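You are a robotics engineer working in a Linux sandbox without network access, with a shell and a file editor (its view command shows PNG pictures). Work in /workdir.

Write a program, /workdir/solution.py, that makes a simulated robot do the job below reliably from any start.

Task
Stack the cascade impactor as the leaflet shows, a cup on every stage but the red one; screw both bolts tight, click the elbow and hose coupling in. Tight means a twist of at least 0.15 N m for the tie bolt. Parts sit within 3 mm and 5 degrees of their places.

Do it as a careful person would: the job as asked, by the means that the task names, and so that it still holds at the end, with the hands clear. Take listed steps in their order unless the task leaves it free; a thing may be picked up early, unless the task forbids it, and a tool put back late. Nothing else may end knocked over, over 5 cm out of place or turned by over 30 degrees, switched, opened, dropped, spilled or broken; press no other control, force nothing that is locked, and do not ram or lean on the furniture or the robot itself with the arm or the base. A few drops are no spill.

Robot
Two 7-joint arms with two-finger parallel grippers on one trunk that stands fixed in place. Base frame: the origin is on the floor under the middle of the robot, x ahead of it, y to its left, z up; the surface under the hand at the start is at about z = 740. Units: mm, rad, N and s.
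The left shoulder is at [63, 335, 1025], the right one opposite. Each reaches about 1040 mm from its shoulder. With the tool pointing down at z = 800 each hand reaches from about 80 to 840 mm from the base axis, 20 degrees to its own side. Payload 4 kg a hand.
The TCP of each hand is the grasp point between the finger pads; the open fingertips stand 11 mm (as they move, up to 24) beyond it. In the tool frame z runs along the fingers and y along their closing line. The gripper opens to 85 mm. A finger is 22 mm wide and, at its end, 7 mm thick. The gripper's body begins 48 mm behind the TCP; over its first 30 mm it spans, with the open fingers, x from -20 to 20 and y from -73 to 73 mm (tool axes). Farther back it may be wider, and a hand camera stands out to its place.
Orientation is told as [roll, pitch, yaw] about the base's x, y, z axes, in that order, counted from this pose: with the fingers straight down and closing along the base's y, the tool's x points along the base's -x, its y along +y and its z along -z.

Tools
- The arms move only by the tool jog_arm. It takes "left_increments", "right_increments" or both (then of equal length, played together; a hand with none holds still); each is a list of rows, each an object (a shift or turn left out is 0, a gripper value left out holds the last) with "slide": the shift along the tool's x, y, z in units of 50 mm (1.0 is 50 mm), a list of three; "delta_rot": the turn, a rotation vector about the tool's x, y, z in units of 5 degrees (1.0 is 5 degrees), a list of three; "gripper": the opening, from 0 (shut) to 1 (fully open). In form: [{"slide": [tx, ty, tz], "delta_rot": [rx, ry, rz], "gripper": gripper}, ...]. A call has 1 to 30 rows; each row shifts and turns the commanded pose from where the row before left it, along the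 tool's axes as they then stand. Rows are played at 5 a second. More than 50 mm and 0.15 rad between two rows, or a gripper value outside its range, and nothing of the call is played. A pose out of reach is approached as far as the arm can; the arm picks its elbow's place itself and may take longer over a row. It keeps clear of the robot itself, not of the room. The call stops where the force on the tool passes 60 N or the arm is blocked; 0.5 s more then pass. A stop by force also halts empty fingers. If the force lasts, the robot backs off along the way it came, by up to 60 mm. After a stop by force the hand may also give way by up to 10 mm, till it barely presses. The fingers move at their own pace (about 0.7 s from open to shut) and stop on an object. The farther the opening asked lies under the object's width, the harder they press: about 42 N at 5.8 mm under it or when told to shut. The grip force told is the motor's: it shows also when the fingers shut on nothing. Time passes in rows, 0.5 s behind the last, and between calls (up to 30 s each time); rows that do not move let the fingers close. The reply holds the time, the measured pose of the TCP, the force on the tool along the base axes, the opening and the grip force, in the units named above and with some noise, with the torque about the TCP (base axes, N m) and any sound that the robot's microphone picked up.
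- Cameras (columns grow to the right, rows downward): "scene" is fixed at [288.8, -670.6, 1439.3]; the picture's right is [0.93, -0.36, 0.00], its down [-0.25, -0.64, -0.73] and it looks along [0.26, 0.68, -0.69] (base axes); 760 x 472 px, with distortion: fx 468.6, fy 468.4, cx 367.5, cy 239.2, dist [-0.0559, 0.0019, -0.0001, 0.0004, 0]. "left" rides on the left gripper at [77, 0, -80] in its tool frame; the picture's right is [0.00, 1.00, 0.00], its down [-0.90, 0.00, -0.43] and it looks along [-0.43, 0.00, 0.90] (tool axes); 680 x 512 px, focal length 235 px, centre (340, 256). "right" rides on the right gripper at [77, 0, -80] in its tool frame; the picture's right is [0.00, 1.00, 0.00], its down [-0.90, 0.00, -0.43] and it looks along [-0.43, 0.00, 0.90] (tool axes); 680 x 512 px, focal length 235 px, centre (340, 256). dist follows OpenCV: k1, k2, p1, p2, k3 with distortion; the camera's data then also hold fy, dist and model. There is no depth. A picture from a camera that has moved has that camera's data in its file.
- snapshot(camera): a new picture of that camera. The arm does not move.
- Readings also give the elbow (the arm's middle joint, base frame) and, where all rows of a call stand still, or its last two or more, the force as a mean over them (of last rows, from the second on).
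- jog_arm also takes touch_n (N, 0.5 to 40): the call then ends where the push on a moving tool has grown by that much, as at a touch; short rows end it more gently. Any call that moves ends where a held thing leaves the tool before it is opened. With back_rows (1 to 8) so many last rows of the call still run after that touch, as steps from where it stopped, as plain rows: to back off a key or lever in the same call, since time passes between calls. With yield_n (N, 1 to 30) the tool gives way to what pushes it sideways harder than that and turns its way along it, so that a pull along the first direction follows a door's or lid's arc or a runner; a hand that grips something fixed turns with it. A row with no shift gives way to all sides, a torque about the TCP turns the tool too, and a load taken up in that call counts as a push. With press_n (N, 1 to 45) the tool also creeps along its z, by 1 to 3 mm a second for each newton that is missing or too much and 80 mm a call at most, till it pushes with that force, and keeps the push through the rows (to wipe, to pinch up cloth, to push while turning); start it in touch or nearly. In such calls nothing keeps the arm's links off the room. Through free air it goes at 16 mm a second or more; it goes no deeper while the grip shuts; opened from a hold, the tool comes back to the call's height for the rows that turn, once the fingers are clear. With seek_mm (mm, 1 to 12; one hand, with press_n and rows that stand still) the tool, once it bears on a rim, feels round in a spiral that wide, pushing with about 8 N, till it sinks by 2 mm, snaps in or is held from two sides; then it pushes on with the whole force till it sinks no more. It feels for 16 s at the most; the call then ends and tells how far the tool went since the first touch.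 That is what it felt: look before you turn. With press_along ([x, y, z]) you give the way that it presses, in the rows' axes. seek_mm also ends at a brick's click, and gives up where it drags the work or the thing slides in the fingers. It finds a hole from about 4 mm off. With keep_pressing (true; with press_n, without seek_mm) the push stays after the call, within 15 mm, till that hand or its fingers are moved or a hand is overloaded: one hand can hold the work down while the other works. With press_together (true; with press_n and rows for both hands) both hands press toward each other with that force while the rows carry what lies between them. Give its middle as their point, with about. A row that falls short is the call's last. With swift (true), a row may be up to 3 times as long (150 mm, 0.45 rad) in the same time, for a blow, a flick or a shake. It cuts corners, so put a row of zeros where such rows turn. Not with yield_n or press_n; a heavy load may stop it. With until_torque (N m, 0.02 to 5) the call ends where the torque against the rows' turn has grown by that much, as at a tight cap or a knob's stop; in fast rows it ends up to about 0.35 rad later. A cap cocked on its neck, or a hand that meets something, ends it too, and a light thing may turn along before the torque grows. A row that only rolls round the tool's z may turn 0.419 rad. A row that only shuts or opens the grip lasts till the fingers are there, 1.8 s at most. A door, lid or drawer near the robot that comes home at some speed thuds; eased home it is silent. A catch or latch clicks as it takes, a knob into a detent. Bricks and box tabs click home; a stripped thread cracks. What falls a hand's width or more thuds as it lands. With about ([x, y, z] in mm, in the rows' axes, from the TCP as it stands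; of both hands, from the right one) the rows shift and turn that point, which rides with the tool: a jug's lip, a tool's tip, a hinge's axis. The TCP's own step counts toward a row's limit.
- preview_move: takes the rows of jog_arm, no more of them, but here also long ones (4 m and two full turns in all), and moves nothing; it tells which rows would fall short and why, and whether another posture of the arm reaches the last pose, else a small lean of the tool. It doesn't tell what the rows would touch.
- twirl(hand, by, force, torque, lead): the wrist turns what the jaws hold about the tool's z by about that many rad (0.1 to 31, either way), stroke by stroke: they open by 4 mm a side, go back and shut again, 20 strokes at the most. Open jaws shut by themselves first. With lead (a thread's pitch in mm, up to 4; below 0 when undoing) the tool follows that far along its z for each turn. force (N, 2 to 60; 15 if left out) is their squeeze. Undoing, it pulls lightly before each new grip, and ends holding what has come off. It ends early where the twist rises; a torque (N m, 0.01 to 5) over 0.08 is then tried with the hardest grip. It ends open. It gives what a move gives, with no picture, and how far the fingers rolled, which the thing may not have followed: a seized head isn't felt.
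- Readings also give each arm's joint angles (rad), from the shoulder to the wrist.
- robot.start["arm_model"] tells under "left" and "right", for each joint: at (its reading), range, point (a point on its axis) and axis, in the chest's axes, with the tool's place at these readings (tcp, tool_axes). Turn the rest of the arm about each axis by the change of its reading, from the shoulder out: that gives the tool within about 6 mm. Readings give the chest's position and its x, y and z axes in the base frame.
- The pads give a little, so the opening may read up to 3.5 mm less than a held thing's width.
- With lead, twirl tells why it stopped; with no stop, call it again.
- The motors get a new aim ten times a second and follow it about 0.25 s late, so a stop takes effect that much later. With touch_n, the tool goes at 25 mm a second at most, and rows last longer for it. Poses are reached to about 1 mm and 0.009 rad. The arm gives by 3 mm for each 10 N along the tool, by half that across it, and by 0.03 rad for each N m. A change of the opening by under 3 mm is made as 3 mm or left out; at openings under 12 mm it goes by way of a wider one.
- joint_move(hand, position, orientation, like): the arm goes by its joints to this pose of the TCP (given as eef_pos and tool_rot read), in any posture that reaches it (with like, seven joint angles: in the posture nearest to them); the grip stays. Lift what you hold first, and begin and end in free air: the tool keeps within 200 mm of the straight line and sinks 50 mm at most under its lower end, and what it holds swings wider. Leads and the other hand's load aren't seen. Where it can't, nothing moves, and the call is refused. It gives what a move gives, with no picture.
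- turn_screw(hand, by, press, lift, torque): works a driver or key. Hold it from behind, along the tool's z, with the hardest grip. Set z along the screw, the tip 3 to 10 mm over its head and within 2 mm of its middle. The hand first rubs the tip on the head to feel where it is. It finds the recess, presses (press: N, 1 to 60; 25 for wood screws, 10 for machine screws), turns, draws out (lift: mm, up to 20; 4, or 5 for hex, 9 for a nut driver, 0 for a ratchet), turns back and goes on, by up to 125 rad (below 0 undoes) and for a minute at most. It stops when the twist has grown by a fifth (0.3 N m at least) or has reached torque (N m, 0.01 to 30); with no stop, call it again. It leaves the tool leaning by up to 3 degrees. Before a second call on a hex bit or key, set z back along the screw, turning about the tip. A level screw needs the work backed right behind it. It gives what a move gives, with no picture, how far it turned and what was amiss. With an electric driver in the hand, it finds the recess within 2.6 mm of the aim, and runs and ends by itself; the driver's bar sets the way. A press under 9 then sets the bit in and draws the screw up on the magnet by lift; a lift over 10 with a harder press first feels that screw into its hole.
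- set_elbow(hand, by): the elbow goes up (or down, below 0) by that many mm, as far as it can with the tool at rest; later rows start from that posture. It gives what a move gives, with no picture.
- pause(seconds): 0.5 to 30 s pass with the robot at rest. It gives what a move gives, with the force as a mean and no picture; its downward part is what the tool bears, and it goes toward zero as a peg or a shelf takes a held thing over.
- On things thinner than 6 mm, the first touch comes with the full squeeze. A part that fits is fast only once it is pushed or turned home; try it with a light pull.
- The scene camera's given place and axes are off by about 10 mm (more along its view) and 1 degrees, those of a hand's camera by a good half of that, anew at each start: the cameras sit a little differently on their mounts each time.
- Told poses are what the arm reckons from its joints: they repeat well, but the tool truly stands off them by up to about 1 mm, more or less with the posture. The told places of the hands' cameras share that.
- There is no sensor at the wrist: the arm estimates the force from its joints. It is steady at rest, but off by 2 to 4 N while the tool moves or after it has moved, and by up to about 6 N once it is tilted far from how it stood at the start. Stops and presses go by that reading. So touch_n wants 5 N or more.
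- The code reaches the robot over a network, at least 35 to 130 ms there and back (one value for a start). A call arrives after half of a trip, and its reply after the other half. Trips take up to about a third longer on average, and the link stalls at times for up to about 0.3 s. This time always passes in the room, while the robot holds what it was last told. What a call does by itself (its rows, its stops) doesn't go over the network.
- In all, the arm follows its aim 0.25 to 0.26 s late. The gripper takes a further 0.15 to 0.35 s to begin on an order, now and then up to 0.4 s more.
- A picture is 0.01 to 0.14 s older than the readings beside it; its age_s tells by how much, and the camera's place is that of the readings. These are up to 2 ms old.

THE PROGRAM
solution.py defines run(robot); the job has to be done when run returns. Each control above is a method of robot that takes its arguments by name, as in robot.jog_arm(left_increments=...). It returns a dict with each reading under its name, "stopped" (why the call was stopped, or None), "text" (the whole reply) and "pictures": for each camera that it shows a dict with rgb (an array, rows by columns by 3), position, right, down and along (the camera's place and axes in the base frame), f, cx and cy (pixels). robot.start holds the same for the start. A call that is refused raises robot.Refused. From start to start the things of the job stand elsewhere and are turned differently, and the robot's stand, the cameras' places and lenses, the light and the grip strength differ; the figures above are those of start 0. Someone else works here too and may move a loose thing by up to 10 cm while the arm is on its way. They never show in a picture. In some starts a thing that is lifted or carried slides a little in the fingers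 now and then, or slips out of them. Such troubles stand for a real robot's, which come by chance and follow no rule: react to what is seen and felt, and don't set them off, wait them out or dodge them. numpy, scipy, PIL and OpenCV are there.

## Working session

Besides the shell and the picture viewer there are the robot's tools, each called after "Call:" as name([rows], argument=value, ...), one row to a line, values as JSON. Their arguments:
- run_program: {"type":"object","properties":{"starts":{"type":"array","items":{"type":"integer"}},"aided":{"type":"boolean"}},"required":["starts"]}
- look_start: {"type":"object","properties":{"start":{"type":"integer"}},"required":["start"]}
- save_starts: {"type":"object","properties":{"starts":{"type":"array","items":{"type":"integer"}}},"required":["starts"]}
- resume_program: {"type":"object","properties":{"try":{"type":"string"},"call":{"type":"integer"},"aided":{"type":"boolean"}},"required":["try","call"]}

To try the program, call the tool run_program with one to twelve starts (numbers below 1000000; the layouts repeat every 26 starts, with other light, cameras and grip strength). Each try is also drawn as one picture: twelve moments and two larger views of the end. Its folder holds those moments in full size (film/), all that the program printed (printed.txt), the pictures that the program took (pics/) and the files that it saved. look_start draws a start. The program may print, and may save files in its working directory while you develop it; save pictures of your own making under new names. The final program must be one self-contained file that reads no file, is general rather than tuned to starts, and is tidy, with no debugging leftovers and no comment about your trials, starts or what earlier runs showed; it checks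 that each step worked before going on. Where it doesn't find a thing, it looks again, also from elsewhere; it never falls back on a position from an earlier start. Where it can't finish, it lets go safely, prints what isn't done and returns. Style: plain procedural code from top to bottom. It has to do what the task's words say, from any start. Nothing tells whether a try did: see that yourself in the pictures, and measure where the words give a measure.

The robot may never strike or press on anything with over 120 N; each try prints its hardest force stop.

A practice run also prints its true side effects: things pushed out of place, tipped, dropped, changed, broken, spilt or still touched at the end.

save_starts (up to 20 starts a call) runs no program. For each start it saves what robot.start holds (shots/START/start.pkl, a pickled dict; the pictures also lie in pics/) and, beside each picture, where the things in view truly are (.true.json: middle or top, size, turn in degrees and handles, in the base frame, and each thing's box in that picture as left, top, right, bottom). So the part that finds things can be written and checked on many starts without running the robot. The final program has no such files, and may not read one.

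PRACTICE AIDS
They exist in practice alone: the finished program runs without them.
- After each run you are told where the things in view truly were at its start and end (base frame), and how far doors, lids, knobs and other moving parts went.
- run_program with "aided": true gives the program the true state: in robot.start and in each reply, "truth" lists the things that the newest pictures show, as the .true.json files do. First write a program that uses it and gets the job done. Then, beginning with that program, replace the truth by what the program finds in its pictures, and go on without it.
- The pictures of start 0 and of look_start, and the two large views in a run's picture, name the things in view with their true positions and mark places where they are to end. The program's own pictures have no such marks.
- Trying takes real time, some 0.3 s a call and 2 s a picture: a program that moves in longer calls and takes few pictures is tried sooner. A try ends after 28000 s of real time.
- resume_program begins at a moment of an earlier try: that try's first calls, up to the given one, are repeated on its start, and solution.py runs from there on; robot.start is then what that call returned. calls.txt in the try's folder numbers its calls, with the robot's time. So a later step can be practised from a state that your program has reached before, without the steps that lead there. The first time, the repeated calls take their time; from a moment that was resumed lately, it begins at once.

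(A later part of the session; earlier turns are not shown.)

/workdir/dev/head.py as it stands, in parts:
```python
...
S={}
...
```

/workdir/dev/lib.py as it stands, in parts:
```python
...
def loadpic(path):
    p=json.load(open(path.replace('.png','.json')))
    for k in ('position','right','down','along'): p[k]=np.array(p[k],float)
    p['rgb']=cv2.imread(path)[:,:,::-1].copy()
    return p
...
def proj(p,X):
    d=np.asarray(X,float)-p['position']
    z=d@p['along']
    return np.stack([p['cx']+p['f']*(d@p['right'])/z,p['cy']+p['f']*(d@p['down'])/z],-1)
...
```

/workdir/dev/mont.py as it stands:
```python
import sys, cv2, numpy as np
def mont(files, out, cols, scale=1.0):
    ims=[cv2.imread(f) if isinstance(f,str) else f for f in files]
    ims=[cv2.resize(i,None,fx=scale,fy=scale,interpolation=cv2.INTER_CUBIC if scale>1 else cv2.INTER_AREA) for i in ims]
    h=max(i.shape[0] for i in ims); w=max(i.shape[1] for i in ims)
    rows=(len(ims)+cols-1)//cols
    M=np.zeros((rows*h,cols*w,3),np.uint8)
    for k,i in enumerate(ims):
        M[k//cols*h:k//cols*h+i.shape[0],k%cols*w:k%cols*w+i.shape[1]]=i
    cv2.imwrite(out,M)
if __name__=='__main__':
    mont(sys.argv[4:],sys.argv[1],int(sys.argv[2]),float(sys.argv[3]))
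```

Call:
run_program(starts=[0], aided=true)

```text
start 0: the program ran to its end; ended at 63 s after 56 calls; force stops 0; side effects: none; picture: runs/006_start0/film.png
truly, at the start (base frame, mm): black filter stage middle [802.0, 222.0, 753.0], turned -153.0 degrees; collection cup middle [471.0, -368.0, 746.0], turned -164.0 degrees; purple jet stage middle [684.0, 184.0, 753.0], turned -98.0 degrees; collection cup middle [802.0, -50.0, 746.0], turned 172.0 degrees; blue jet stage middle [632.0, 387.0, 753.0], turned 108.0 degrees; collection cup middle [555.0, -257.0, 746.0], turned 165.0 degrees; green jet stage middle [539.0, 198.0, 753.0], turned 76.0 degrees; collection cup middle [612.0, -385.0, 746.0], turned 117.0 degrees; yellow jet stage middle [525.0, 305.0, 753.0], turned 61.0 degrees; collection cup middle [521.0, -127.0, 746.0], turned -109.0 degrees; orange jet stage middle [546.0, 450.0, 753.0], turned -78.0 degrees; collection cup middle [464.0, -51.0, 746.0], turned -79.0 degrees; red jet stage middle [498.0, 75.0, 753.0], turned -58.0 degrees; inlet cone middle [777.0, 61.0, 769.0], turned 101.0 degrees; tie bolt middle [720.0, -111.0, 838.0], turned -105.0 degrees; tie bolt middle [704.0, -168.0, 838.0], turned -105.0 degrees
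truly, at the end (base frame, mm): black filter stage middle [802.0, 222.0, 753.0], turned -153.0 degrees; collection cup middle [471.0, -368.0, 746.0], turned -164.0 degrees; purple jet stage middle [684.0, 184.0, 753.0], turned -98.0 degrees; collection cup middle [802.0, -50.0, 746.0], turned 172.0 degrees; blue jet stage middle [632.0, 387.0, 753.0], turned 108.0 degrees; collection cup middle [555.0, -257.0, 746.0], turned 165.0 degrees; green jet stage middle [539.0, 198.0, 753.0], turned 76.0 degrees; collection cup middle [612.0, -385.0, 746.0], turned 117.0 degrees; yellow jet stage middle [525.0, 305.0, 753.0], turned 61.0 degrees; collection cup middle [521.0, -127.0, 746.0], turned -109.0 degrees; orange jet stage middle [546.0, 450.0, 753.0], turned -78.0 degrees; collection cup middle [437.0, -138.0, 746.0], turned -88.0 degrees; red jet stage middle [498.0, 75.0, 753.0], turned -58.0 degrees; inlet cone middle [777.0, 61.0, 769.0], turned 101.0 degrees; tie bolt middle [720.0, -111.0, 838.0], turned -105.0 degrees; tie bolt middle [704.0, -168.0, 838.0], turned -105.0 degrees
 0.] t 37.7 r [613.2, 9.9, 773.4] F [17.5, -2.6, 14.0] gap 85.3 0.1 stop None q [0.12, 1.4, -0.85, 2.01, -0.29, -1.44, 0.86] []
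goto err [-14.1   2.8 -15.4] [14. 16. -6.] t 39.3 r [538.8, 0.2, 823.8] F [-0.2, -0.8, -1.2] gap 85.3 0.1 stop None q [0.02, 1.1, -1.15, 2.02, -1.09, -1.1, 1.23] []
goto err [ 0.4 -0.6 -1.2] [ 0. -0.  4.] t 42.0 r [762.5, 51.8, 829.1] F [-1.8, -0.3, -2.0] gap 85.3 0.2 stop None q [0.08, 1.28, -1.14, 1.1, -1.63, -0.84, 2.41] []
goto err [-0.4  0.5  0.8] [-7.  9. -0.] t 43.8 r [730.7, 65.5, 790.4] F [-2.1, -0.1, -1.7] gap 85.3 0.1 stop None q [0.09, 1.39, -1.13, 1.44, -0.86, -0.96, 1.55] []
goto err [ 0.   0.6 -0.6] [ 7. -7. -0.] t 46.5 r [552.9, -2.0, 838.6] F [-1.7, -0.7, -0.4] gap 85.3 0.1 stop None q [-0.02, 1.16, -1.26, 1.99, -1.08, -1.2, 1.33] []
goto err [-0.1 -0.8 -0.6] [-2. -1. -4.] t 48.7 r [470.3, 51.1, 774.4] F [-2.9, -0.1, 0.2] gap 85.3 0.0 stop None q [0.07, 1.24, -1.26, 1.9, -1.34, -1.05, 1.76] []
goto err [ 4.4 -0.2 13.9] [  8. -18.   0.] t 50.7 r [460.8, 53.5, 754.9] F [-0.2, -3.2, 19.5] gap 86.0 2.8 stop None q [0.1, 1.5, -1.02, 2.28, -0.28, -1.44, 1.1] []
goto err [ -3.8   0.7 -11.5] [-8. 20.  3.] t 52.5 r [429.0, -68.3, 753.5] F [-1.7, 1.2, 1.0] gap 85.7 0.0 stop None q [-0.1, 1.18, -1.19, 2.24, -1.19, -1.07, 1.39] []
goto err [-9.3 -6.6 11.9] [-24.  -9.  13.] t 54.2 r [429.2, -65.9, 752.9] F [-22.7, -17.4, 29.8] gap 88.1 8.6 stop None q [0.06, 1.55, -0.9, 2.57, -0.25, -1.82, 0.92] []
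goto err [ -43.2  138.7 -138.6] [ 131. -375.  376.] t 56.0 r [430.5, -65.9, 753.6] F [-20.8, -1.8, 11.1] gap 87.7 7.5 stop None q [-0.15, 1.92, -1.31, 2.56, -0.24, -1.9, 1.52] ['right hand out of reach, approached as far as the arm can: row 1 (row 1: joint 4 at its end (1 is at the shoulder); short by 21.0 mm and 0.052 rad)']
goto err [-144.   131.5  -85.2] [ 100. -347.  333.] t 57.1 r [500.0, -128.5, 779.8] F [-1.1, 0.6, -2.4] gap 85.3 0.0 stop stopped in row 3 (right hand): the held thing left the tool; the commanded pose is now the measured one q [-0.35, 1.74, -1.52, 2.44, -0.62, -1.73, 1.49] ['stopped in row 3 (right hand): the held thing left the tool; the commanded pose is now the measured one']
goto err [-0.9  1.5 -1.2] [-1.  4. -2.] t 59.6 r [620.5, -258.5, 789.8] F [-1.8, -0.8, 0.8] gap 85.3 0.2 stop None q [-0.59, 1.75, -1.45, 2.26, -0.4, -1.67, 1.53] []
goto err [-0.1 -2.2  0.9] [ 0. -0.  2.] t 62.3 r [623.0, -155.2, 991.2] F [-1.2, 0.3, -2.1] gap 85.3 0.1 stop None q [-0.36, 1.3, -1.96, 1.76, -1.33, -1.7, 1.94] []
taken
```

```bash
cd /workdir; d=$(ls -d runs/* | tail -1); cat $d/printed.txt | cut -c1-190; ls $d/pics | grep png | tr '\n' ' '
```

```text
turn t 2.6 l [527.8, 339.6, 1009.5] F [-2.1, -1.9, -1.6] gap 85.3 0.1 stop None q [-0.7, 0.75, -1.33, 1.44, 0.73, 1.5, -0.96] []
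turn t 5.7 r [456.1, -60.0, 1022.6] F [-2.2, 2.3, -0.5] gap 85.3 0.0 stop None q [1.12, 0.52, 0.86, 1.4, -0.39, 1.4, 0.43] []
goto err [ 0.1 -0.3  0.5] [-1.  2. -2.] t 7.3 l [450.1, 399.7, 1050.5] F [-1.8, -1.5, 0.0] gap 85.3 0.1 stop None q [-1.23, 0.66, -1.72, 1.73, 0.74, 1.39, -0.57] []
goto err [0.9 0.3 0.7] [-1. -1.  3.] t 8.8 r [520.9, -49.7, 1000.7] F [-1.7, -0.7, -2.0] gap 85.3 0.1 stop None q [1.2, 0.4, 0.91, 1.76, -0.54, 0.74, 0.45] []
goto err [-0.9  0.  -0.3] [ 0. -2.  4.] t 9.7 r [519.1, -50.0, 999.7] F [-1.9, 1.2, -2.3] gap 85.3 0.1 stop None q [1.21, 0.39, 0.91, 1.77, -0.54, 0.74, 0.45] []
goto err [ 0.2  0.  -0.5] [-1. -2. -5.] t 10.5 r [520.2, -50.0, 999.5] F [-1.5, 1.2, -1.3] gap 85.3 0.0 stop None q [1.21, 0.4, 0.91, 1.76, -0.54, 0.74, 0.44] []
goto err [ 0.  -0.3  0.8] [2. 5. 4.] t 11.3 r [520.0, -50.3, 1000.8] F [0.0, 0.0, -0.5] gap 85.3 0.0 stop None q [1.2, 0.4, 0.9, 1.76, -0.55, 0.75, 0.46] []
pause t 12.5 r [520.0, -50.1, 1000.7] F [-0.9, -0.1, -1.0] gap 85.3 0.1 stop None q [1.2, 0.4, 0.9, 1.76, -0.55, 0.75, 0.46] []
pause t 13.6 r [520.0, -50.1, 1000.7] F [-0.9, -0.1, -1.0] gap 85.3 0.2 stop None q [1.2, 0.4, 0.9, 1.76, -0.55, 0.75, 0.46] []
zero t 14.4 r [520.0, -50.1, 1000.7] F [-0.8, 0.0, -1.0] gap 85.3 0.1 stop None q [1.2, 0.4, 0.9, 1.76, -0.55, 0.75, 0.46] []
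zero t 15.2 r [520.0, -50.1, 1000.7] F [-0.9, 0.0, -1.0] gap 85.3 0.1 stop None q [1.2, 0.4, 0.9, 1.76, -0.55, 0.75, 0.46] []
0.3 t 16.0 r [520.0, -50.1, 1000.7] F [-0.8, -0.1, -1.0] gap 85.3 0.1 stop None q [1.2, 0.4, 0.9, 1.76, -0.55, 0.75, 0.46] []
0.3 t 16.8 r [520.0, -50.1, 1000.7] F [-0.8, 0.0, -1.0] gap 85.3 0.1 stop None q [1.2, 0.4, 0.9, 1.76, -0.55, 0.75, 0.46] []
0.3 t 17.7 r [520.0, -50.1, 1000.7] F [-0.8, 0.0, -1.0] gap 85.3 0.1 stop None q [1.2, 0.4, 0.9, 1.76, -0.55, 0.75, 0.46] []
0.3 t 18.5 r [521.0, -50.6, 1000.6] F [-1.5, -0.2, 0.2] gap 85.3 0.1 stop None q [1.19, 0.4, 0.9, 1.75, -0.55, 0.75, 0.46] []
goto err [ 0.5 -1.2 -0.4] [ 0. -4. -6.] t 19.9 r [600.5, 48.8, 999.6] F [-1.1, 0.9, -2.5] gap 85.3 0.0 stop None q [1.09, 0.67, 0.84, 1.33, -0.64, 0.93, 0.33] []
goto err [-0.   0.9  1.2] [ 2. -3. -3.] t 21.7 r [620.8, 17.9, 796.2] F [-1.4, -1.4, -0.5] gap 85.3 0.0 stop None q [0.87, 0.89, 0.54, 1.56, -0.94, 0.47, 0.71] []
goto err [-0.8 -0.5 -1.6] [3. 8. 7.] t 22.8 r [658.0, 41.5, 793.4] F [-1.8, -0.1, -2.1] gap 85.3 0.0 stop None q [0.86, 0.98, 0.59, 1.37, -0.89, 0.59, 0.6] []
goto err [-0.4  0.8  1.1] [ 2. -3. -2.] t 24.1 r [608.4, -27.2, 816.1] F [-1.4, 0.6, -1.5] gap 85.3 0.0 stop None q [0.81, 0.79, 0.5, 1.68, -0.96, 0.44, 0.83] []
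goto err [ 0.7 -0.8 -0.7] [-3. -3.  2.] t 26.3 r [654.5, 63.8, 814.3] F [-2.7, 0.4, -2.1] gap 85.3 0.1 stop None q [0.55, 1.01, 0.26, 1.08, -0.74, 0.93, 1.38] []
goto err [0.1 1.3 0.3] [-0.  4. -2.] t 30.0 r [637.8, 56.7, 848.8] F [-1.3, 0.5, -0.2] gap 85.3 0.2 stop None q [1.1, 1.14, 1.05, 1.01, -0.71, 1.13, -0.68] []
goto err [ 0.1 -1.2 -0.2] [-1. -2.  3.] t 32.3 r [629.7, 13.9, 813.4] F [-2.1, 0.5, 1.5] gap 85.3 0.0 stop None q [0.83, 1.06, 0.7, 1.03, -0.67, 1.16, 0.34] []
goto err [-0.6  2.1 -0.6] [2. 4. 1.] t 35.8 r [640.8, 3.7, 788.4] F [-2.6, 3.3, -1.5] gap 85.3 0.0 stop None q [-0.15, 1.12, -0.85, 1.75, -0.78, -0.29, 1.64] []
goto err [15.6 -3.8 17. ] [-14. -22.   0.] t 37.7 r [613.2, 9.9, 773.4] F [17.5, -2.6, 14.0] gap 85.3 0.1 stop None q [0.12, 1.4, -0.85, 2.01, -0.29, -1.44, 0.86] []
goto err [-14.1   2.8 -15.4] [14. 16. -6.] t 39.3 r [538.8, 0.2, 823.8] F [-0.2, -0.8, -1.2] gap 85.3 0.1 stop None q [0.02, 1.1, -1.15, 2.02, -1.09, -1.1, 1.23] []
goto err [ 0.4 -0.6 -1.2] [ 0. -0.  4.] t 42.0 r [762.5, 51.8, 829.1] F [-1.8, -0.3, -2.0] gap 85.3 0.2 stop None q [0.08, 1.28, -1.14, 1.1, -1.63, -0.84, 2.41] []
goto err [-0.4  0.5  0.8] [-7.  9. -0.] t 43.8 r [730.7, 65.5, 790.4] F [-2.1, -0.1, -1.7] gap 85.3 0.1 stop None q [0.09, 1.39, -1.13, 1.44, -0.86, -0.96, 1.55] []
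goto err [ 0.   0.6 -0.6] [ 7. -7. -0.] t 46.5 r [552.9, -2.0, 838.6] F [-1.7, -0.7, -0.4] gap 85.3 0.1 stop None q [-0.02, 1.16, -1.26, 1.99, -1.08, -1.2, 1.33] []
goto err [-0.1 -0.8 -0.6] [-2. -1. -4.] t 48.7 r [470.3, 51.1, 774.4] F [-2.9, -0.1, 0.2] gap 85.3 0.0 stop None q [0.07, 1.24, -1.26, 1.9, -1.34, -1.05, 1.76] []
goto err [ 4.4 -0.2 13.9] [  8. -18.   0.] t 50.7 r [460.8, 53.5, 754.9] F [-0.2, -3.2, 19.5] gap 86.0 2.8 stop None q [0.1, 1.5, -1.02, 2.28, -0.28, -1.44, 1.1] []
goto err [ -3.8   0.7 -11.5] [-8. 20.  3.] t 52.5 r [429.0, -68.3, 753.5] F [-1.7, 1.2, 1.0] gap 85.7 0.0 stop None q [-0.1, 1.18, -1.19, 2.24, -1.19, -1.07, 1.39] []
goto err [-9.3 -6.6 11.9] [-24.  -9.  13.] t 54.2 r [429.2, -65.9, 752.9] F [-22.7, -17.4, 29.8] gap 88.1 8.6 stop None q [0.06, 1.55, -0.9, 2.57, -0.25, -1.82, 0.92] []
goto err [ -43.2  138.7 -138.6] [ 131. -375.  376.] t 56.0 r [430.5, -65.9, 753.6] F [-20.8, -1.8, 11.1] gap 87.7 7.5 stop None q [-0.15, 1.92, -1.31, 2.56, -0.24, -1.9, 1.52] ['right hand o
goto err [-144.   131.5  -85.2] [ 100. -347.  333.] t 57.1 r [500.0, -128.5, 779.8] F [-1.1, 0.6, -2.4] gap 85.3 0.0 stop stopped in row 3 (right hand): the held thing left the tool; the com
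goto err [-0.9  1.5 -1.2] [-1.  4. -2.] t 59.6 r [620.5, -258.5, 789.8] F [-1.8, -0.8, 0.8] gap 85.3 0.2 stop None q [-0.59, 1.75, -1.45, 2.26, -0.4, -1.67, 1.53] []
goto err [-0.1 -2.2  0.9] [ 0. -0.  2.] t 62.3 r [623.0, -155.2, 991.2] F [-1.2, 0.3, -2.1] gap 85.3 0.1 stop None q [-0.36, 1.3, -1.96, 1.76, -1.33, -1.7, 1.94] []
taken
000_left.png 000_right.png 000_scene.png 005_left.png 007_right.png 023_right.png 026_right.png 028_right.png 030_right.png 033_right.png 035_right.png 038_right.png 040_right.png 044_right.png 046_right.png 050_right.png 052_right.png 054_right.png 057_right.png 060_right.png 063_right.png 065_right.png 066_scene.png 
```

```bash
cd /workdir
python3 - <<'E'
import sys; sys.path.insert(0,'dev')
from mont import *
d='runs/006_start0/pics/'
mont([cv2.imread(d+f'{n:03d}_right.png') for n in (7,23,30,38,44,46,50,63,65)],'view/a.png',3,0.95)
E
```

```text
(no output)
```

View /workdir/view/a.png

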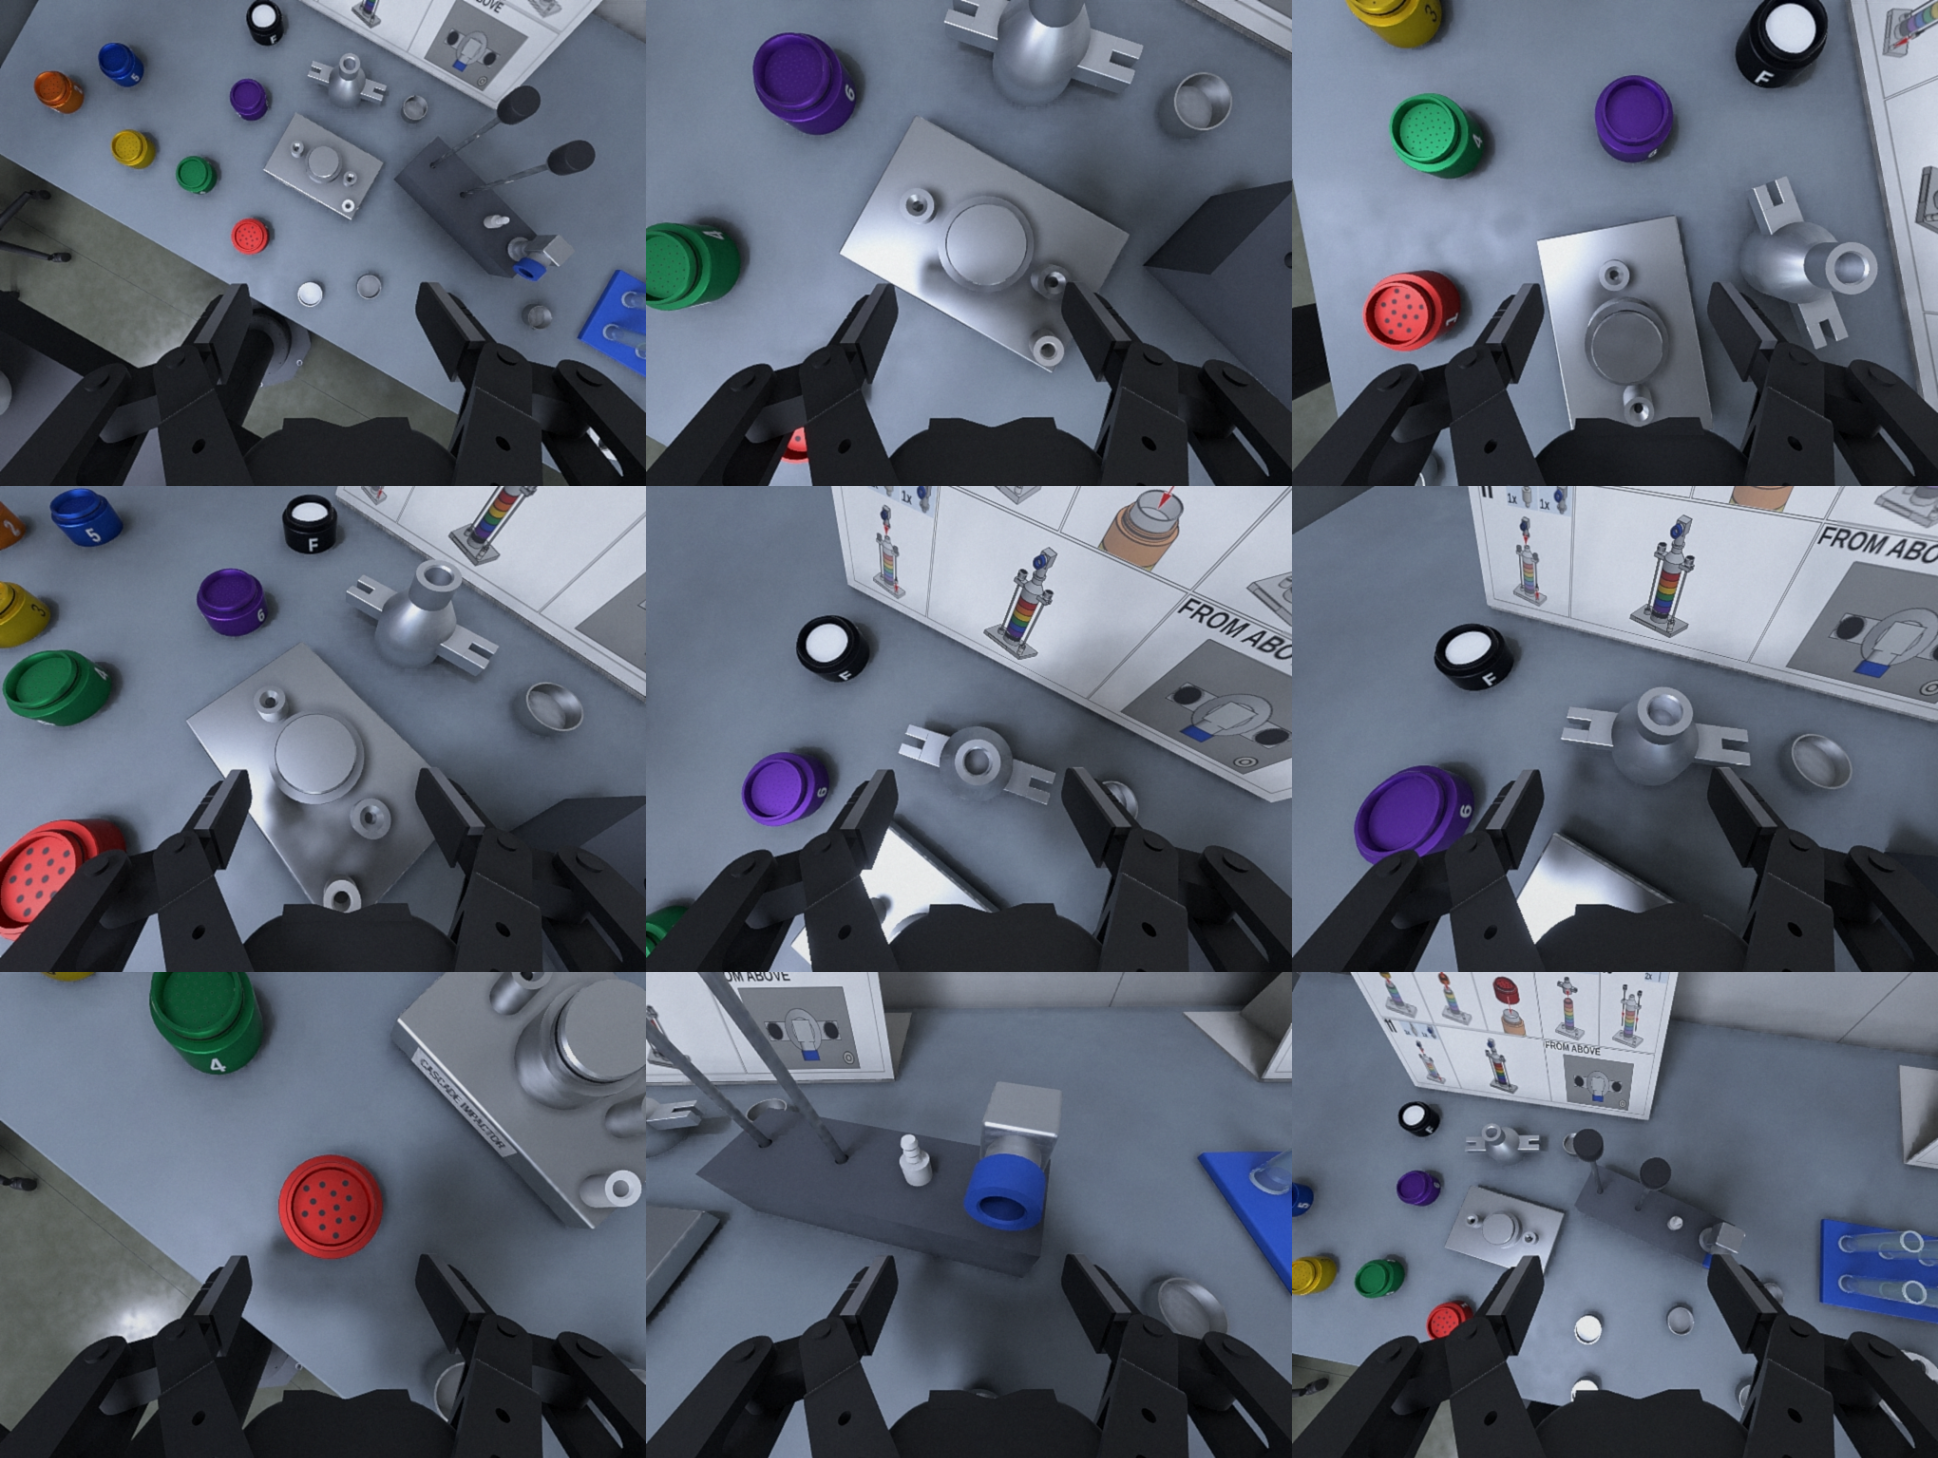

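```bash
cd /workdir; cat > dev/ba.py <<'E'
from lib import *
from scipy.optimize import least_squares
import glob, itertools
def axes(p):
    A=np.stack([p['right'],p['down'],p['along']],1); u,_,vt=np.linalg.svd(A); return u@vt
def corrected(p,x):
    A=axes(p); q=dict(p); q['position']=p['position']+A@x[3:6]
    B=A@Rot.from_rotvec(x[:3]).as_matrix(); q['right'],q['down'],q['along']=B.T
    if len(x)>6: q['f']=p['f']*(1+x[6])
    if len(x)>7: q['cx']=p['cx']+x[7]; q['cy']=p['cy']+x[8]
    return q
def feats(p):
    g=cv2.cvtColor(p['rgb'],cv2.COLOR_RGB2GRAY)
    m=np.full(g.shape,255,np.uint8); m[280:]=0
    k,dsc=cv2.SIFT_create(contrastThreshold=0.015,enable_precise_upscale=True).detectAndCompute(g,m)
    return np.array([a.pt for a in k]),dsc
def rays(p,uv):
    d=np.c_[(uv[:,0]-p['cx'])/p['f'],(uv[:,1]-p['cy'])/p['f'],np.ones(len(uv))]@np.stack([p['right'],p['down'],p['along']])
    return d/np.linalg.norm(d,axis=1)[:,None]
def pairres(p,q,a,b):
    ra,rb=rays(p,a),rays(q,b); t=q['position']-p['position']; t/=np.linalg.norm(t)
    e=np.cross(ra,rb)@t
    return 235*e/np.sqrt(np.sum(np.cross(ra,t)**2,1)+np.sum(np.cross(rb,t)**2,1))
def calib(P,n=6,verbose=True):
    F=[feats(p) for p in P]; M=[]
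    for i,j in itertools.combinations(range(len(P)),2):
        if np.linalg.norm(P[i]['position']-P[j]['position'])<25: continue
        mm=[m for m,k in cv2.BFMatcher().knnMatch(F[i][1],F[j][1],k=2) if m.distance<0.7*k.distance]
        if len(mm)<5: continue
        a=F[i][0][[m.queryIdx for m in mm]]; b=F[j][0][[m.trainIdx for m in mm]]
        ok=np.abs(pairres(P[i],P[j],a,b))<15
        if ok.sum()>4: M.append((i,j,a[ok],b[ok]))
    def res(x):
        Q=[corrected(p,x) for p in P]
        return np.concatenate([pairres(Q[i],Q[j],a,b) for i,j,a,b in M])
    x=np.zeros(n)
    for sc in (3,1,0.3):
        r=least_squares(res,x,loss='cauchy',f_scale=sc,x_scale=[.01]*3+[5]*3+[.01,1,1][:n-6]); x=r.x
    if verbose: print(len(M),len(r.fun),'med',np.median(np.abs(r.fun)).round(3),'rot deg',np.degrees(x[:3]).round(3),'t',x[3:].round(3))
    return x
if __name__=='__main__':
    P=[loadpic(f) for f in sorted(glob.glob('runs/006_start0/pics/*_right.png'))]
    x=calib(P); calib(P,7); calib(P,9); calib(P[::2]); calib(P[1::2]); np.save('dev/cal006r.npy',x)
    P=[loadpic(f) for f in sorted(glob.glob('runs/004_start0/pics/*_left.png'))]
    x=calib(P); calib(P,9); np.save('dev/cal004l.npy',x)
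E
cd /workdir; python3 dev/ba.py
```

```text
77 1359 med 0.347 rot deg [0.129 0.032 0.502] t [-5.124  3.652  1.386]
77 1359 med 0.347 rot deg [0.121 0.035 0.502] t [-5.138  3.628  1.427 -0.   ]
77 1359 med 0.336 rot deg [ 0.281 -0.04   0.49 ] t [-5.225e+00  3.198e+00  1.314e+00  1.000e-03 -5.970e-01 -1.186e+00]
16 230 med 0.52 rot deg [0.012 0.013 0.575] t [-5.379  3.576  0.165]
20 303 med 0.365 rot deg [0.136 0.041 0.443] t [-5.319  3.827  1.868]
20 4370 med 0.13 rot deg [-0.259 -0.059  0.288] t [26.027  0.204 -3.023]
20 4370 med 0.127 rot deg [-0.274 -0.072  0.292] t [ 2.3485e+01  2.0800e-01 -9.8820e+00  4.0000e-03 -7.3000e-01  1.0510e+00]
```

```bash
cd /workdir; cat > dev/geo.py <<'E'
from ba import *
from mont import mont
from scipy.ndimage import map_coordinates, gaussian_filter
def load(run,n,cam,x): return corrected(loadpic(f'runs/{run}/pics/{n:03d}_{cam}.png'),x)
def circ(c,r,n=72):
    a=np.linspace(0,2*np.pi,n,endpoint=False)
    return np.c_[c[0]+r*np.cos(a),c[1]+r*np.sin(a),np.full(n,c[2])]
def lookat(p,c,half,px=600):
    """virtual upright view centred on c"""
    c=np.array(c,float); w=c-p['position']; dist=np.linalg.norm(w); w/=dist
    r=np.cross(w,[0,0,1.]); r=r/np.linalg.norm(r) if np.linalg.norm(r)>0.15 else np.cross(p['down'],w)/np.linalg.norm(np.cross(p['down'],w))
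    q=dict(position=p['position'],right=r,down=np.cross(w,r),along=w,f=px/2*dist/half,cx=px/2,cy=px/2)
    U,V=np.meshgrid(np.arange(px),np.arange(px))
    D=q['right']*((U-px/2)/q['f'])[...,None]+q['down']*((V-px/2)/q['f'])[...,None]+w
    uv=proj(p,p['position']+D).astype(np.float32)
    q['rgb']=cv2.remap(p['rgb'],uv[...,0],uv[...,1],cv2.INTER_CUBIC)
    return q
def draw(q,curves,gain=1.0):
    im=np.clip(q['rgb'][:,:,::-1]*gain,0,255).astype(np.uint8).copy()
    for k,C in enumerate(curves):
        for u,v in proj(q,C):
            if abs(u)<3000 and abs(v)<3000: cv2.circle(im,(int(round(u*8)),int(round(v*8))),8,[(0,0,255),(0,255,0),(255,0,0),(0,255,255),(255,0,255),(255,255,0)][k%6],-1,cv2.LINE_AA,3)
    return im
def ticks(im,step=50):
    for k in range(0,im.shape[0],step):
        cv2.line(im,(0,k),(8,k),(0,255,255),1); cv2.line(im,(k,0),(k,8),(0,255,255),1)
        if k%100==0: cv2.putText(im,str(k),(10,k+4),0,0.35,(0,255,255)); cv2.putText(im,str(k),(k-10,20),0,0.35,(0,255,255))
    return im
def tri(obs):
    A=np.zeros((3,3)); b=np.zeros(3)
    for p,u,v in obs:
        d=ray(p,u,v); d/=np.linalg.norm(d); M=np.eye(3)-np.outer(d,d); A+=M; b+=M@p['position']
    X=np.linalg.solve(A,b); return X.round(1),[np.linalg.norm(proj(p,X)-[u,v]).round(1) for p,u,v in obs]
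def fitcirc(P,c,r,rng=2.0,pol=0):
    x=np.r_[c,r].astype(float)
    G=[gaussian_filter(p['rgb'].astype(float).mean(2),0.6) for p in P]
    for it in range(5):
        obs=[]
        for p,g in zip(P,G):
            uv=proj(p,circ(x[:3],x[3])); t=np.roll(uv,-1,0)-np.roll(uv,1,0); n=np.c_[t[:,1],-t[:,0]]; n/=np.linalg.norm(n,axis=1)[:,None]
            n*=np.sign(np.sum(n*(uv-uv.mean(0)),1))[:,None]
            s=np.arange(-rng-.25,rng+.26,.25); S=uv[:,None]+s[None,:,None]*n[:,None]
            I=map_coordinates(g,[S[...,1],S[...,0]],order=3,mode='nearest'); D=I[:,2:]-I[:,:-2]; D=np.abs(D) if pol==0 else D*pol
            k=D.argmax(1); ok=(k>0)&(k<D.shape[1]-1)&(D.max(1)>1.5)
            obs.append((uv+s[1:-1][k][:,None]*n,n,ok))
        f=lambda x: np.concatenate([np.sum((proj(p,circ(x[:3],x[3]))-e)*n,1)[ok] for p,(e,n,ok) in zip(P,obs)])
        R=least_squares(f,x,loss='cauchy',f_scale=0.4); x=R.x
    return x.round(2),np.median(np.abs(R.fun)).round(2),len(R.fun)
E
cat > dev/t1.py <<'E'
from geo import *
x=np.load('dev/cal006r.npy')
P=[load('006_start0',n,'right',x) for n in (23,26,28,30,33,35,38)]
Q=[lookat(p,(655,35,768),75,620) for p in P]
mont([ticks(draw(Q[i],[])) for i in (0,3,6)],'view/a.png',3)
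for i in (0,3,6): print(P[i]['position'])
pickle.dump(Q,open('dev/Q.pkl','wb'))
E
python3 dev/t1.py
```

```text
[646.48134968  37.83492889 900.23286065]
[654.72207765  96.97881309 918.13207409]
[634.65639273   2.32767482 897.28782559]
```

View /workdir/view/a.png

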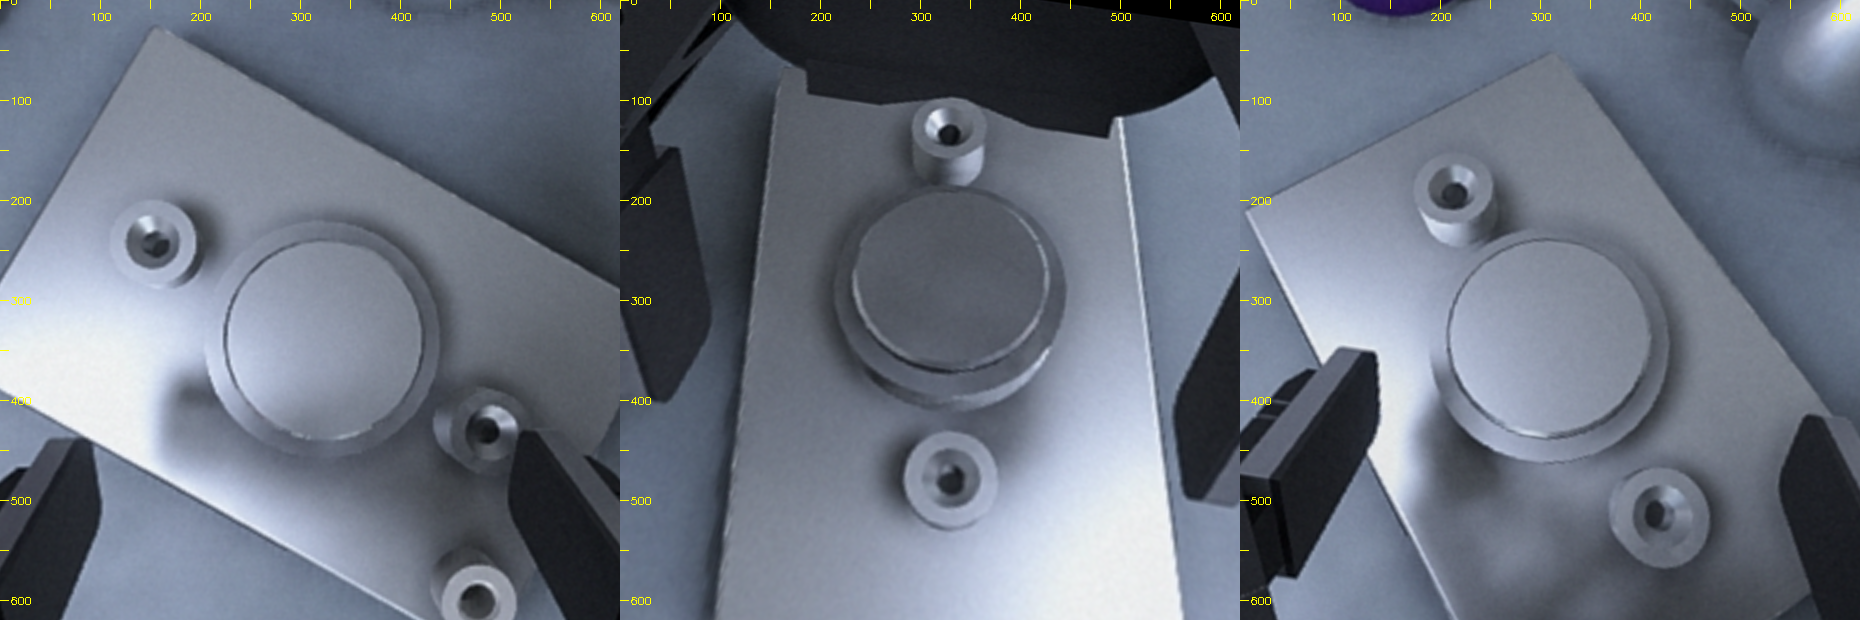

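```bash
cd /workdir; cat > dev/t1.py <<'E'
from geo import *
x=np.load('dev/cal006r.npy')
P=[load('006_start0',n,'right',x) for n in (23,26,28,30,33,35,38)]
Q=pickle.load(open('dev/Q.pkl','rb'))
a,b,c=Q[0],Q[3],Q[6]
pl=tri([(a,152,240),(b,329,127),(c,213,188)]); pr=tri([(a,491,430),(b,331,479),(c,420,517)]); sp=tri([(a,324,338),(b,331,277),(c,309,336)])
print(pl,pr,sp)
print('corner',tri([(a,155,28),(c,312,55)]))
for n,c0,r in [('postL',pl[0],10),('postL in',pl[0],6),('postR',pr[0],10),('postR in',pr[0],6),('spig',sp[0],22.5),('spig',sp[0],21.5),('shoulder',sp[0]-[0,0,6],28),('hole',pl[0]-[0,0,3],3)]:
    print(n,*fitcirc(P,c0,r))
s=onz(a,479,601,767)
for r in (8.5,4.5): print('sock',*fitcirc(P,s,r,3))
PP=[load('006_start0',n,'right',x) for n in (23,26,28,30,33,35,38,44,46,50)]
for c0,r in [((684,184,765),22.5),((684,184,759),28),((684,184,765),19.5),((684,184,762),19.5),((684,184,740),28),((802,-50,753),19),((802,-50,753),17.5),((777,61,798),13),((777,61,798),8),((498,75,765),22.5),((498,75,759),28),((802,222,763),19)]:
    print(c0,r,*fitcirc(PP,c0,r))
E
python3 dev/t1.py
```

```text
(array([647.7,  43.4, 843.3]), [np.float64(106.8), np.float64(44.3), np.float64(93.5)]) (array([644.3,  47.4, 909.4]), [np.float64(343.0), np.float64(1248.2), np.float64(33810.3)]) (array([650.4,  28.8, 773.4]), [np.float64(1.6), np.float64(1.7), np.float64(1.6)])
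corner (array([702. , 108.9, 753.1]), [np.float64(0.8), np.float64(0.7)])
postL [647.37  43.8  843.33  10.07] 0.79 93
postL in [646.44  43.18 843.33   6.04] 0.68 104
postR [644.21  47.37 909.34   9.89] 0.43 24
postR in [644.31  47.39 909.42   5.94] 0.71 46
spig [650.4   29.03 774.48  22.98] 0.51 478
spig [650.41  29.15 774.91  22.84] 0.62 493
shoulder [650.63  29.01 770.69  27.97] 0.25 403
hole [648.44  43.75 839.81   3.2 ] 0.59 125
sock [613.71 -34.64 768.22   9.07] 0.25 359
sock [613.43 -34.85 766.92   4.18] 0.25 381
(684, 184, 765) 22.5 [685.01 183.9  765.09  22.37] 0.51 543
(684, 184, 759) 28 [685.05 183.86 758.62  27.94] 0.25 566
(684, 184, 765) 19.5 [684.99 183.61 765.35  20.25] 0.43 468
(684, 184, 762) 19.5 [684.95 180.88 765.52  19.8 ] 0.69 478
(684, 184, 740) 28 [685.2  184.05 741.24  28.29] 0.31 389
(802, -50, 753) 19 [803.36 -51.11 752.38  18.54] 0.51 502
(802, -50, 753) 17.5 [802.06 -50.47 753.57  18.34] 0.52 491
(777, 61, 798) 13 [777.68  59.97 798.61  14.06] 0.25 457
(777, 61, 798) 8 [777.2   59.98 797.91   8.47] 0.46 396
(498, 75, 765) 22.5 [498.45  74.98 765.39  22.09] 0.25 255
(498, 75, 759) 28 [498.57  75.14 759.66  27.51] 0.49 320
(802, 222, 763) 19 [803.61 221.57 761.44  17.43] 0.36 362
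```

```bash
cd /workdir; cat > dev/t1.py <<'E'
from geo import *
x=np.load('dev/cal006r.npy')
P=[load('006_start0',n,'right',x) for n in (23,26,28,30,33,35,38)]
Q=pickle.load(open('dev/Q.pkl','rb'))
a,b,c=Q[0],Q[3],Q[6]
pl=tri([(a,152,240),(b,331,479),(c,213,188)]); pr=tri([(a,491,430),(b,329,127),(c,420,517)])
print(pl,pr)
for n,c0,r in [('postL',pl[0],10),('postL in',pl[0],6),('postR',pr[0],10),('postR in',pr[0],6),('hole',pl[0]-[0,0,3],3)]:
    print(n,*fitcirc(P,c0,r))
xl=np.array([0,0,0,0,0,0.])
C=[lookat(load('006_start0',n,'right',x),(777.5,60,770),70,480) for n in (38,44,46)]
L=lookat(load('004_start0',26,'left',xl),(777.5,60,770),70,480)
R=[lookat(load('006_start0',63,'right',x),(680,-255,810),65,480),lookat(load('004_start0',42,'right',x),(680,-255,810),65,480),lookat(load('004_start0',40,'right',x),(680,-255,810),65,480),lookat(load('004_start0',38,'right',x),(680,-255,810),65,480)]
mont([ticks(draw(q,[],1.3)) for q in C+[L]+R],'view/a.png',4)
pickle.dump((C,R),open('dev/Q2.pkl','wb'))
E
python3 dev/t1.py
```

```text
(array([650.7,  75.4, 770. ]), [np.float64(1.8), np.float64(2.0), np.float64(1.2)]) (array([650.5, -17.1, 770.2]), [np.float64(2.7), np.float64(1.3), np.float64(1.4)])
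postL [650.77  75.03 770.65  10.01] 0.25 419
postL in [650.73  75.06 770.82   6.24] 0.25 487
postR [650.48 -16.99 770.78  10.05] 0.25 445
postR in [650.57 -16.98 770.91   6.32] 0.25 448
hole [650.66  75.01 767.7    3.25] 0.24 425
```

View /workdir/view/a.png

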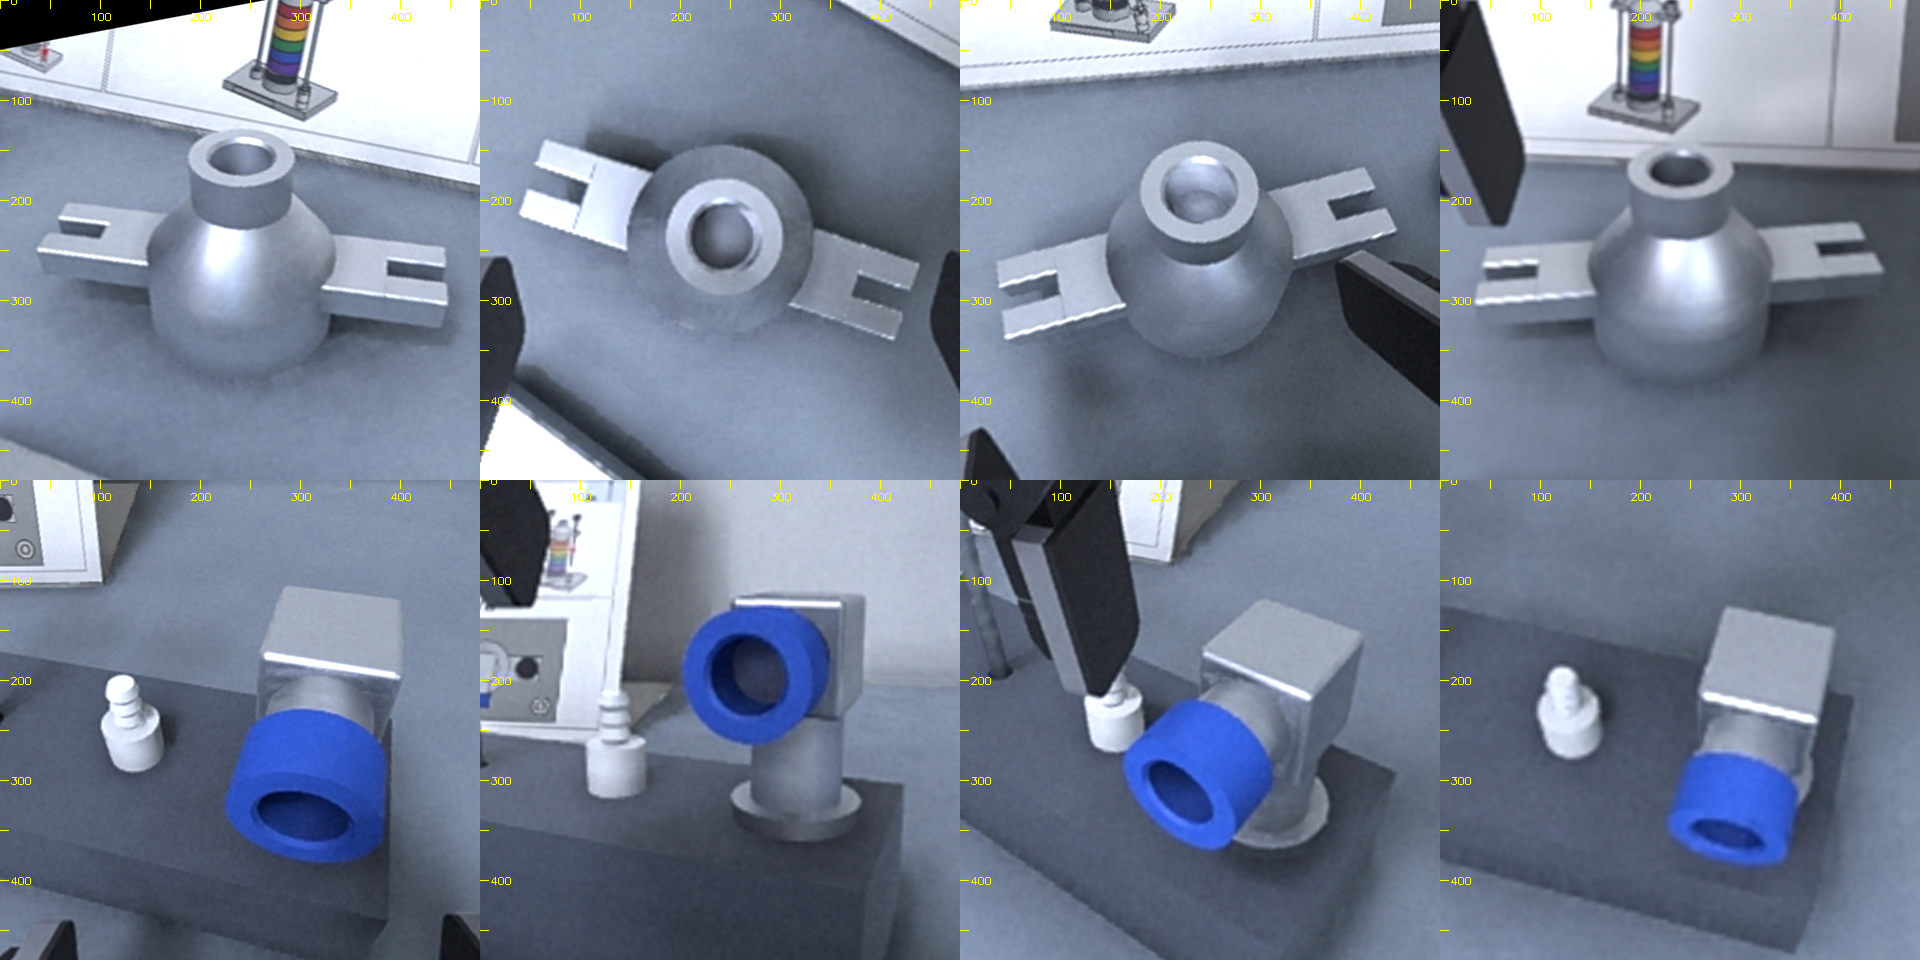

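```bash
cd /workdir; cat > dev/t1.py <<'E'
from geo import *
np.set_printoptions(suppress=True,legacy='1.25')
x=np.load('dev/cal006r.npy')
C,R=pickle.load(open('dev/Q2.pkl','rb'))
a,b,c=C
cc=np.array([777.5,60,0]); A=Rot.from_euler('z',-101,degrees=True).as_matrix()
for n,o in [('L back',[(a,65,204),(b,64,141),(c,37,262)]),('L front',[(a,38,252),(b,40,214),(c,45,338)]),('R back',[(a,445,249),(b,439,264),(c,407,169)]),('R front',[(a,447,300),(b,415,339),(c,436,231)]),('R slot back',[(a,388,261),(b,381,272),(c,368,200)]),('L slot back',[(a,110,223),(b,109,183),(c,97,270)])]:
    X,e=tri(o); print(n,(A@(X-cc)).round(1),e)
def onz_(p,u,v,z): return onz(p,u,v,z).round(1)
X,_=tri([(a,447,300),(b,415,339),(c,436,231)])
for z in (755,757,759): print(z,proj(a,[X[0],X[1],z]))
a,b,c,d=R
pts={}
for n,o in [('cube bl',[(a,283,107),(c,305,119),(d,286,127)]),('cube br',[(a,401,119),(b,385,114),(c,402,154),(d,394,147)]),('cube fl',[(a,263,173),(b,254,118),(c,244,171),(d,263,212)]),('cube fr',[(a,400,196),(b,362,122),(c,349,218),(d,376,239)]),('mouth',[(a,303,334),(b,270,198),(c,218,311),(d,286,352)]),('ctop',[(a,123,205),(b,135,212),(d,121,198)]),('rack fr',[(a,386,440),(b,385,408),(d,371,430)]),('rack br',[(b,423,306),(c,435,292),(d,413,219)])]:
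    X,e=tri(o); print(n,X,e); pts[n]=X
PP=[load('006_start0',n,'right',x) for n in (7,63,65)]+[load('004_start0',n,'right',x) for n in (38,40,42)]
c0=pts['ctop']
for z in (780,785,790,795): print(z,proj(b,[c0[0],c0[1],z]).round(0),proj(a,[c0[0],c0[1],z]).round(0))
print(fitcirc(PP,[c0[0],c0[1],795],8,3)); print(fitcirc(PP,[c0[0],c0[1],781],8,2))
e=(pts['cube bl']+pts['cube br']+pts['cube fl']+pts['cube fr'])/4; print(e)
for z in (780,785,790,810): print(z,proj(b,[e[0],e[1],z]).round(0))
print(fitcirc(PP,[e[0],e[1],785],16,3))
print(fitcirc(PP,[720,-111,931],12.5,3),fitcirc(PP,[704,-168,931],12.5,3))
q=lookat(PP[0],(712,-140,920),50,480); q2=lookat(PP[2],(712,-140,920),50,480); q3=lookat(load('004_start0',31,'left',np.zeros(6)),(712,-140,900),70,480)
cs=[circ((720,-111,z),12.5,36) for z in (931,915)]+[circ((704,-168,z),12.5,36) for z in (931,915)]
mont([ticks(draw(k,cs,1.5)) for k in (q,q2,q3)],'view/a.png',3)
E
python3 dev/t1.py
```

```text
L back [ 58.9 -11.4 766.4] [1.4, 0.8, 0.8]
L front [ 59.   11.2 765.2] [0.8, 0.8, 1.7]
R back [-59.4 -11.7 766. ] [1.0, 1.5, 2.1]
R front [-58.6  11.8 767.2] [2.2, 1.3, 3.1]
R slot back [-43.3  -4.2 765.4] [0.6, 0.8, 0.5]
L slot back [ 41.9  -4.  767. ] [1.1, 0.4, 0.8]
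755 [437.50102517 333.07036809]
757 [438.82132785 328.14952471]
759 [440.15940189 323.16244646]
cube bl [ 694.2 -266.3  841.4] [2.6, 3.0, 2.2]
cube br [ 685.7 -291.9  843.2] [1.7, 1.7, 1.4, 0.8]
cube fl [ 667.3 -260.   843. ] [4.1, 1.6, 2.3, 1.3]
cube fr [ 660.1 -285.   842.7] [3.3, 2.1, 2.0, 2.2]
mouth [ 638.7 -265.4  829.4] [1.5, 3.1, 1.3, 0.6]
ctop [ 690.3 -222.8  814.6] [1.6, 1.1, 1.1]
rack fr [ 635.1 -289.9  786.5] [3.0, 3.2, 0.8]
rack br [ 703.1 -308.9  785.1] [1.3, 1.8, 1.0]
780 [139. 324.] [143. 281.]
785 [138. 309.] [141. 271.]
790 [138. 293.] [138. 261.]
795 [137. 277.] [136. 251.]
(array([ 690.37, -222.32,  799.67,    8.67]), 0.37, 389)
(array([ 690.31, -222.36,  785.73,    8.64]), 0.29, 342)
[ 676.825 -275.8    842.575]
780 [314. 351.]
785 [315. 334.]
790 [315. 317.]
810 [317. 245.]
(array([ 676.28, -276.07,  785.31,   16.61]), 0.79, 256)
(array([ 719.62, -111.29,  931.29,   12.1 ]), 0.26, 144) (array([ 703.67, -168.91,  931.29,   12.28]), 0.49, 166)
```

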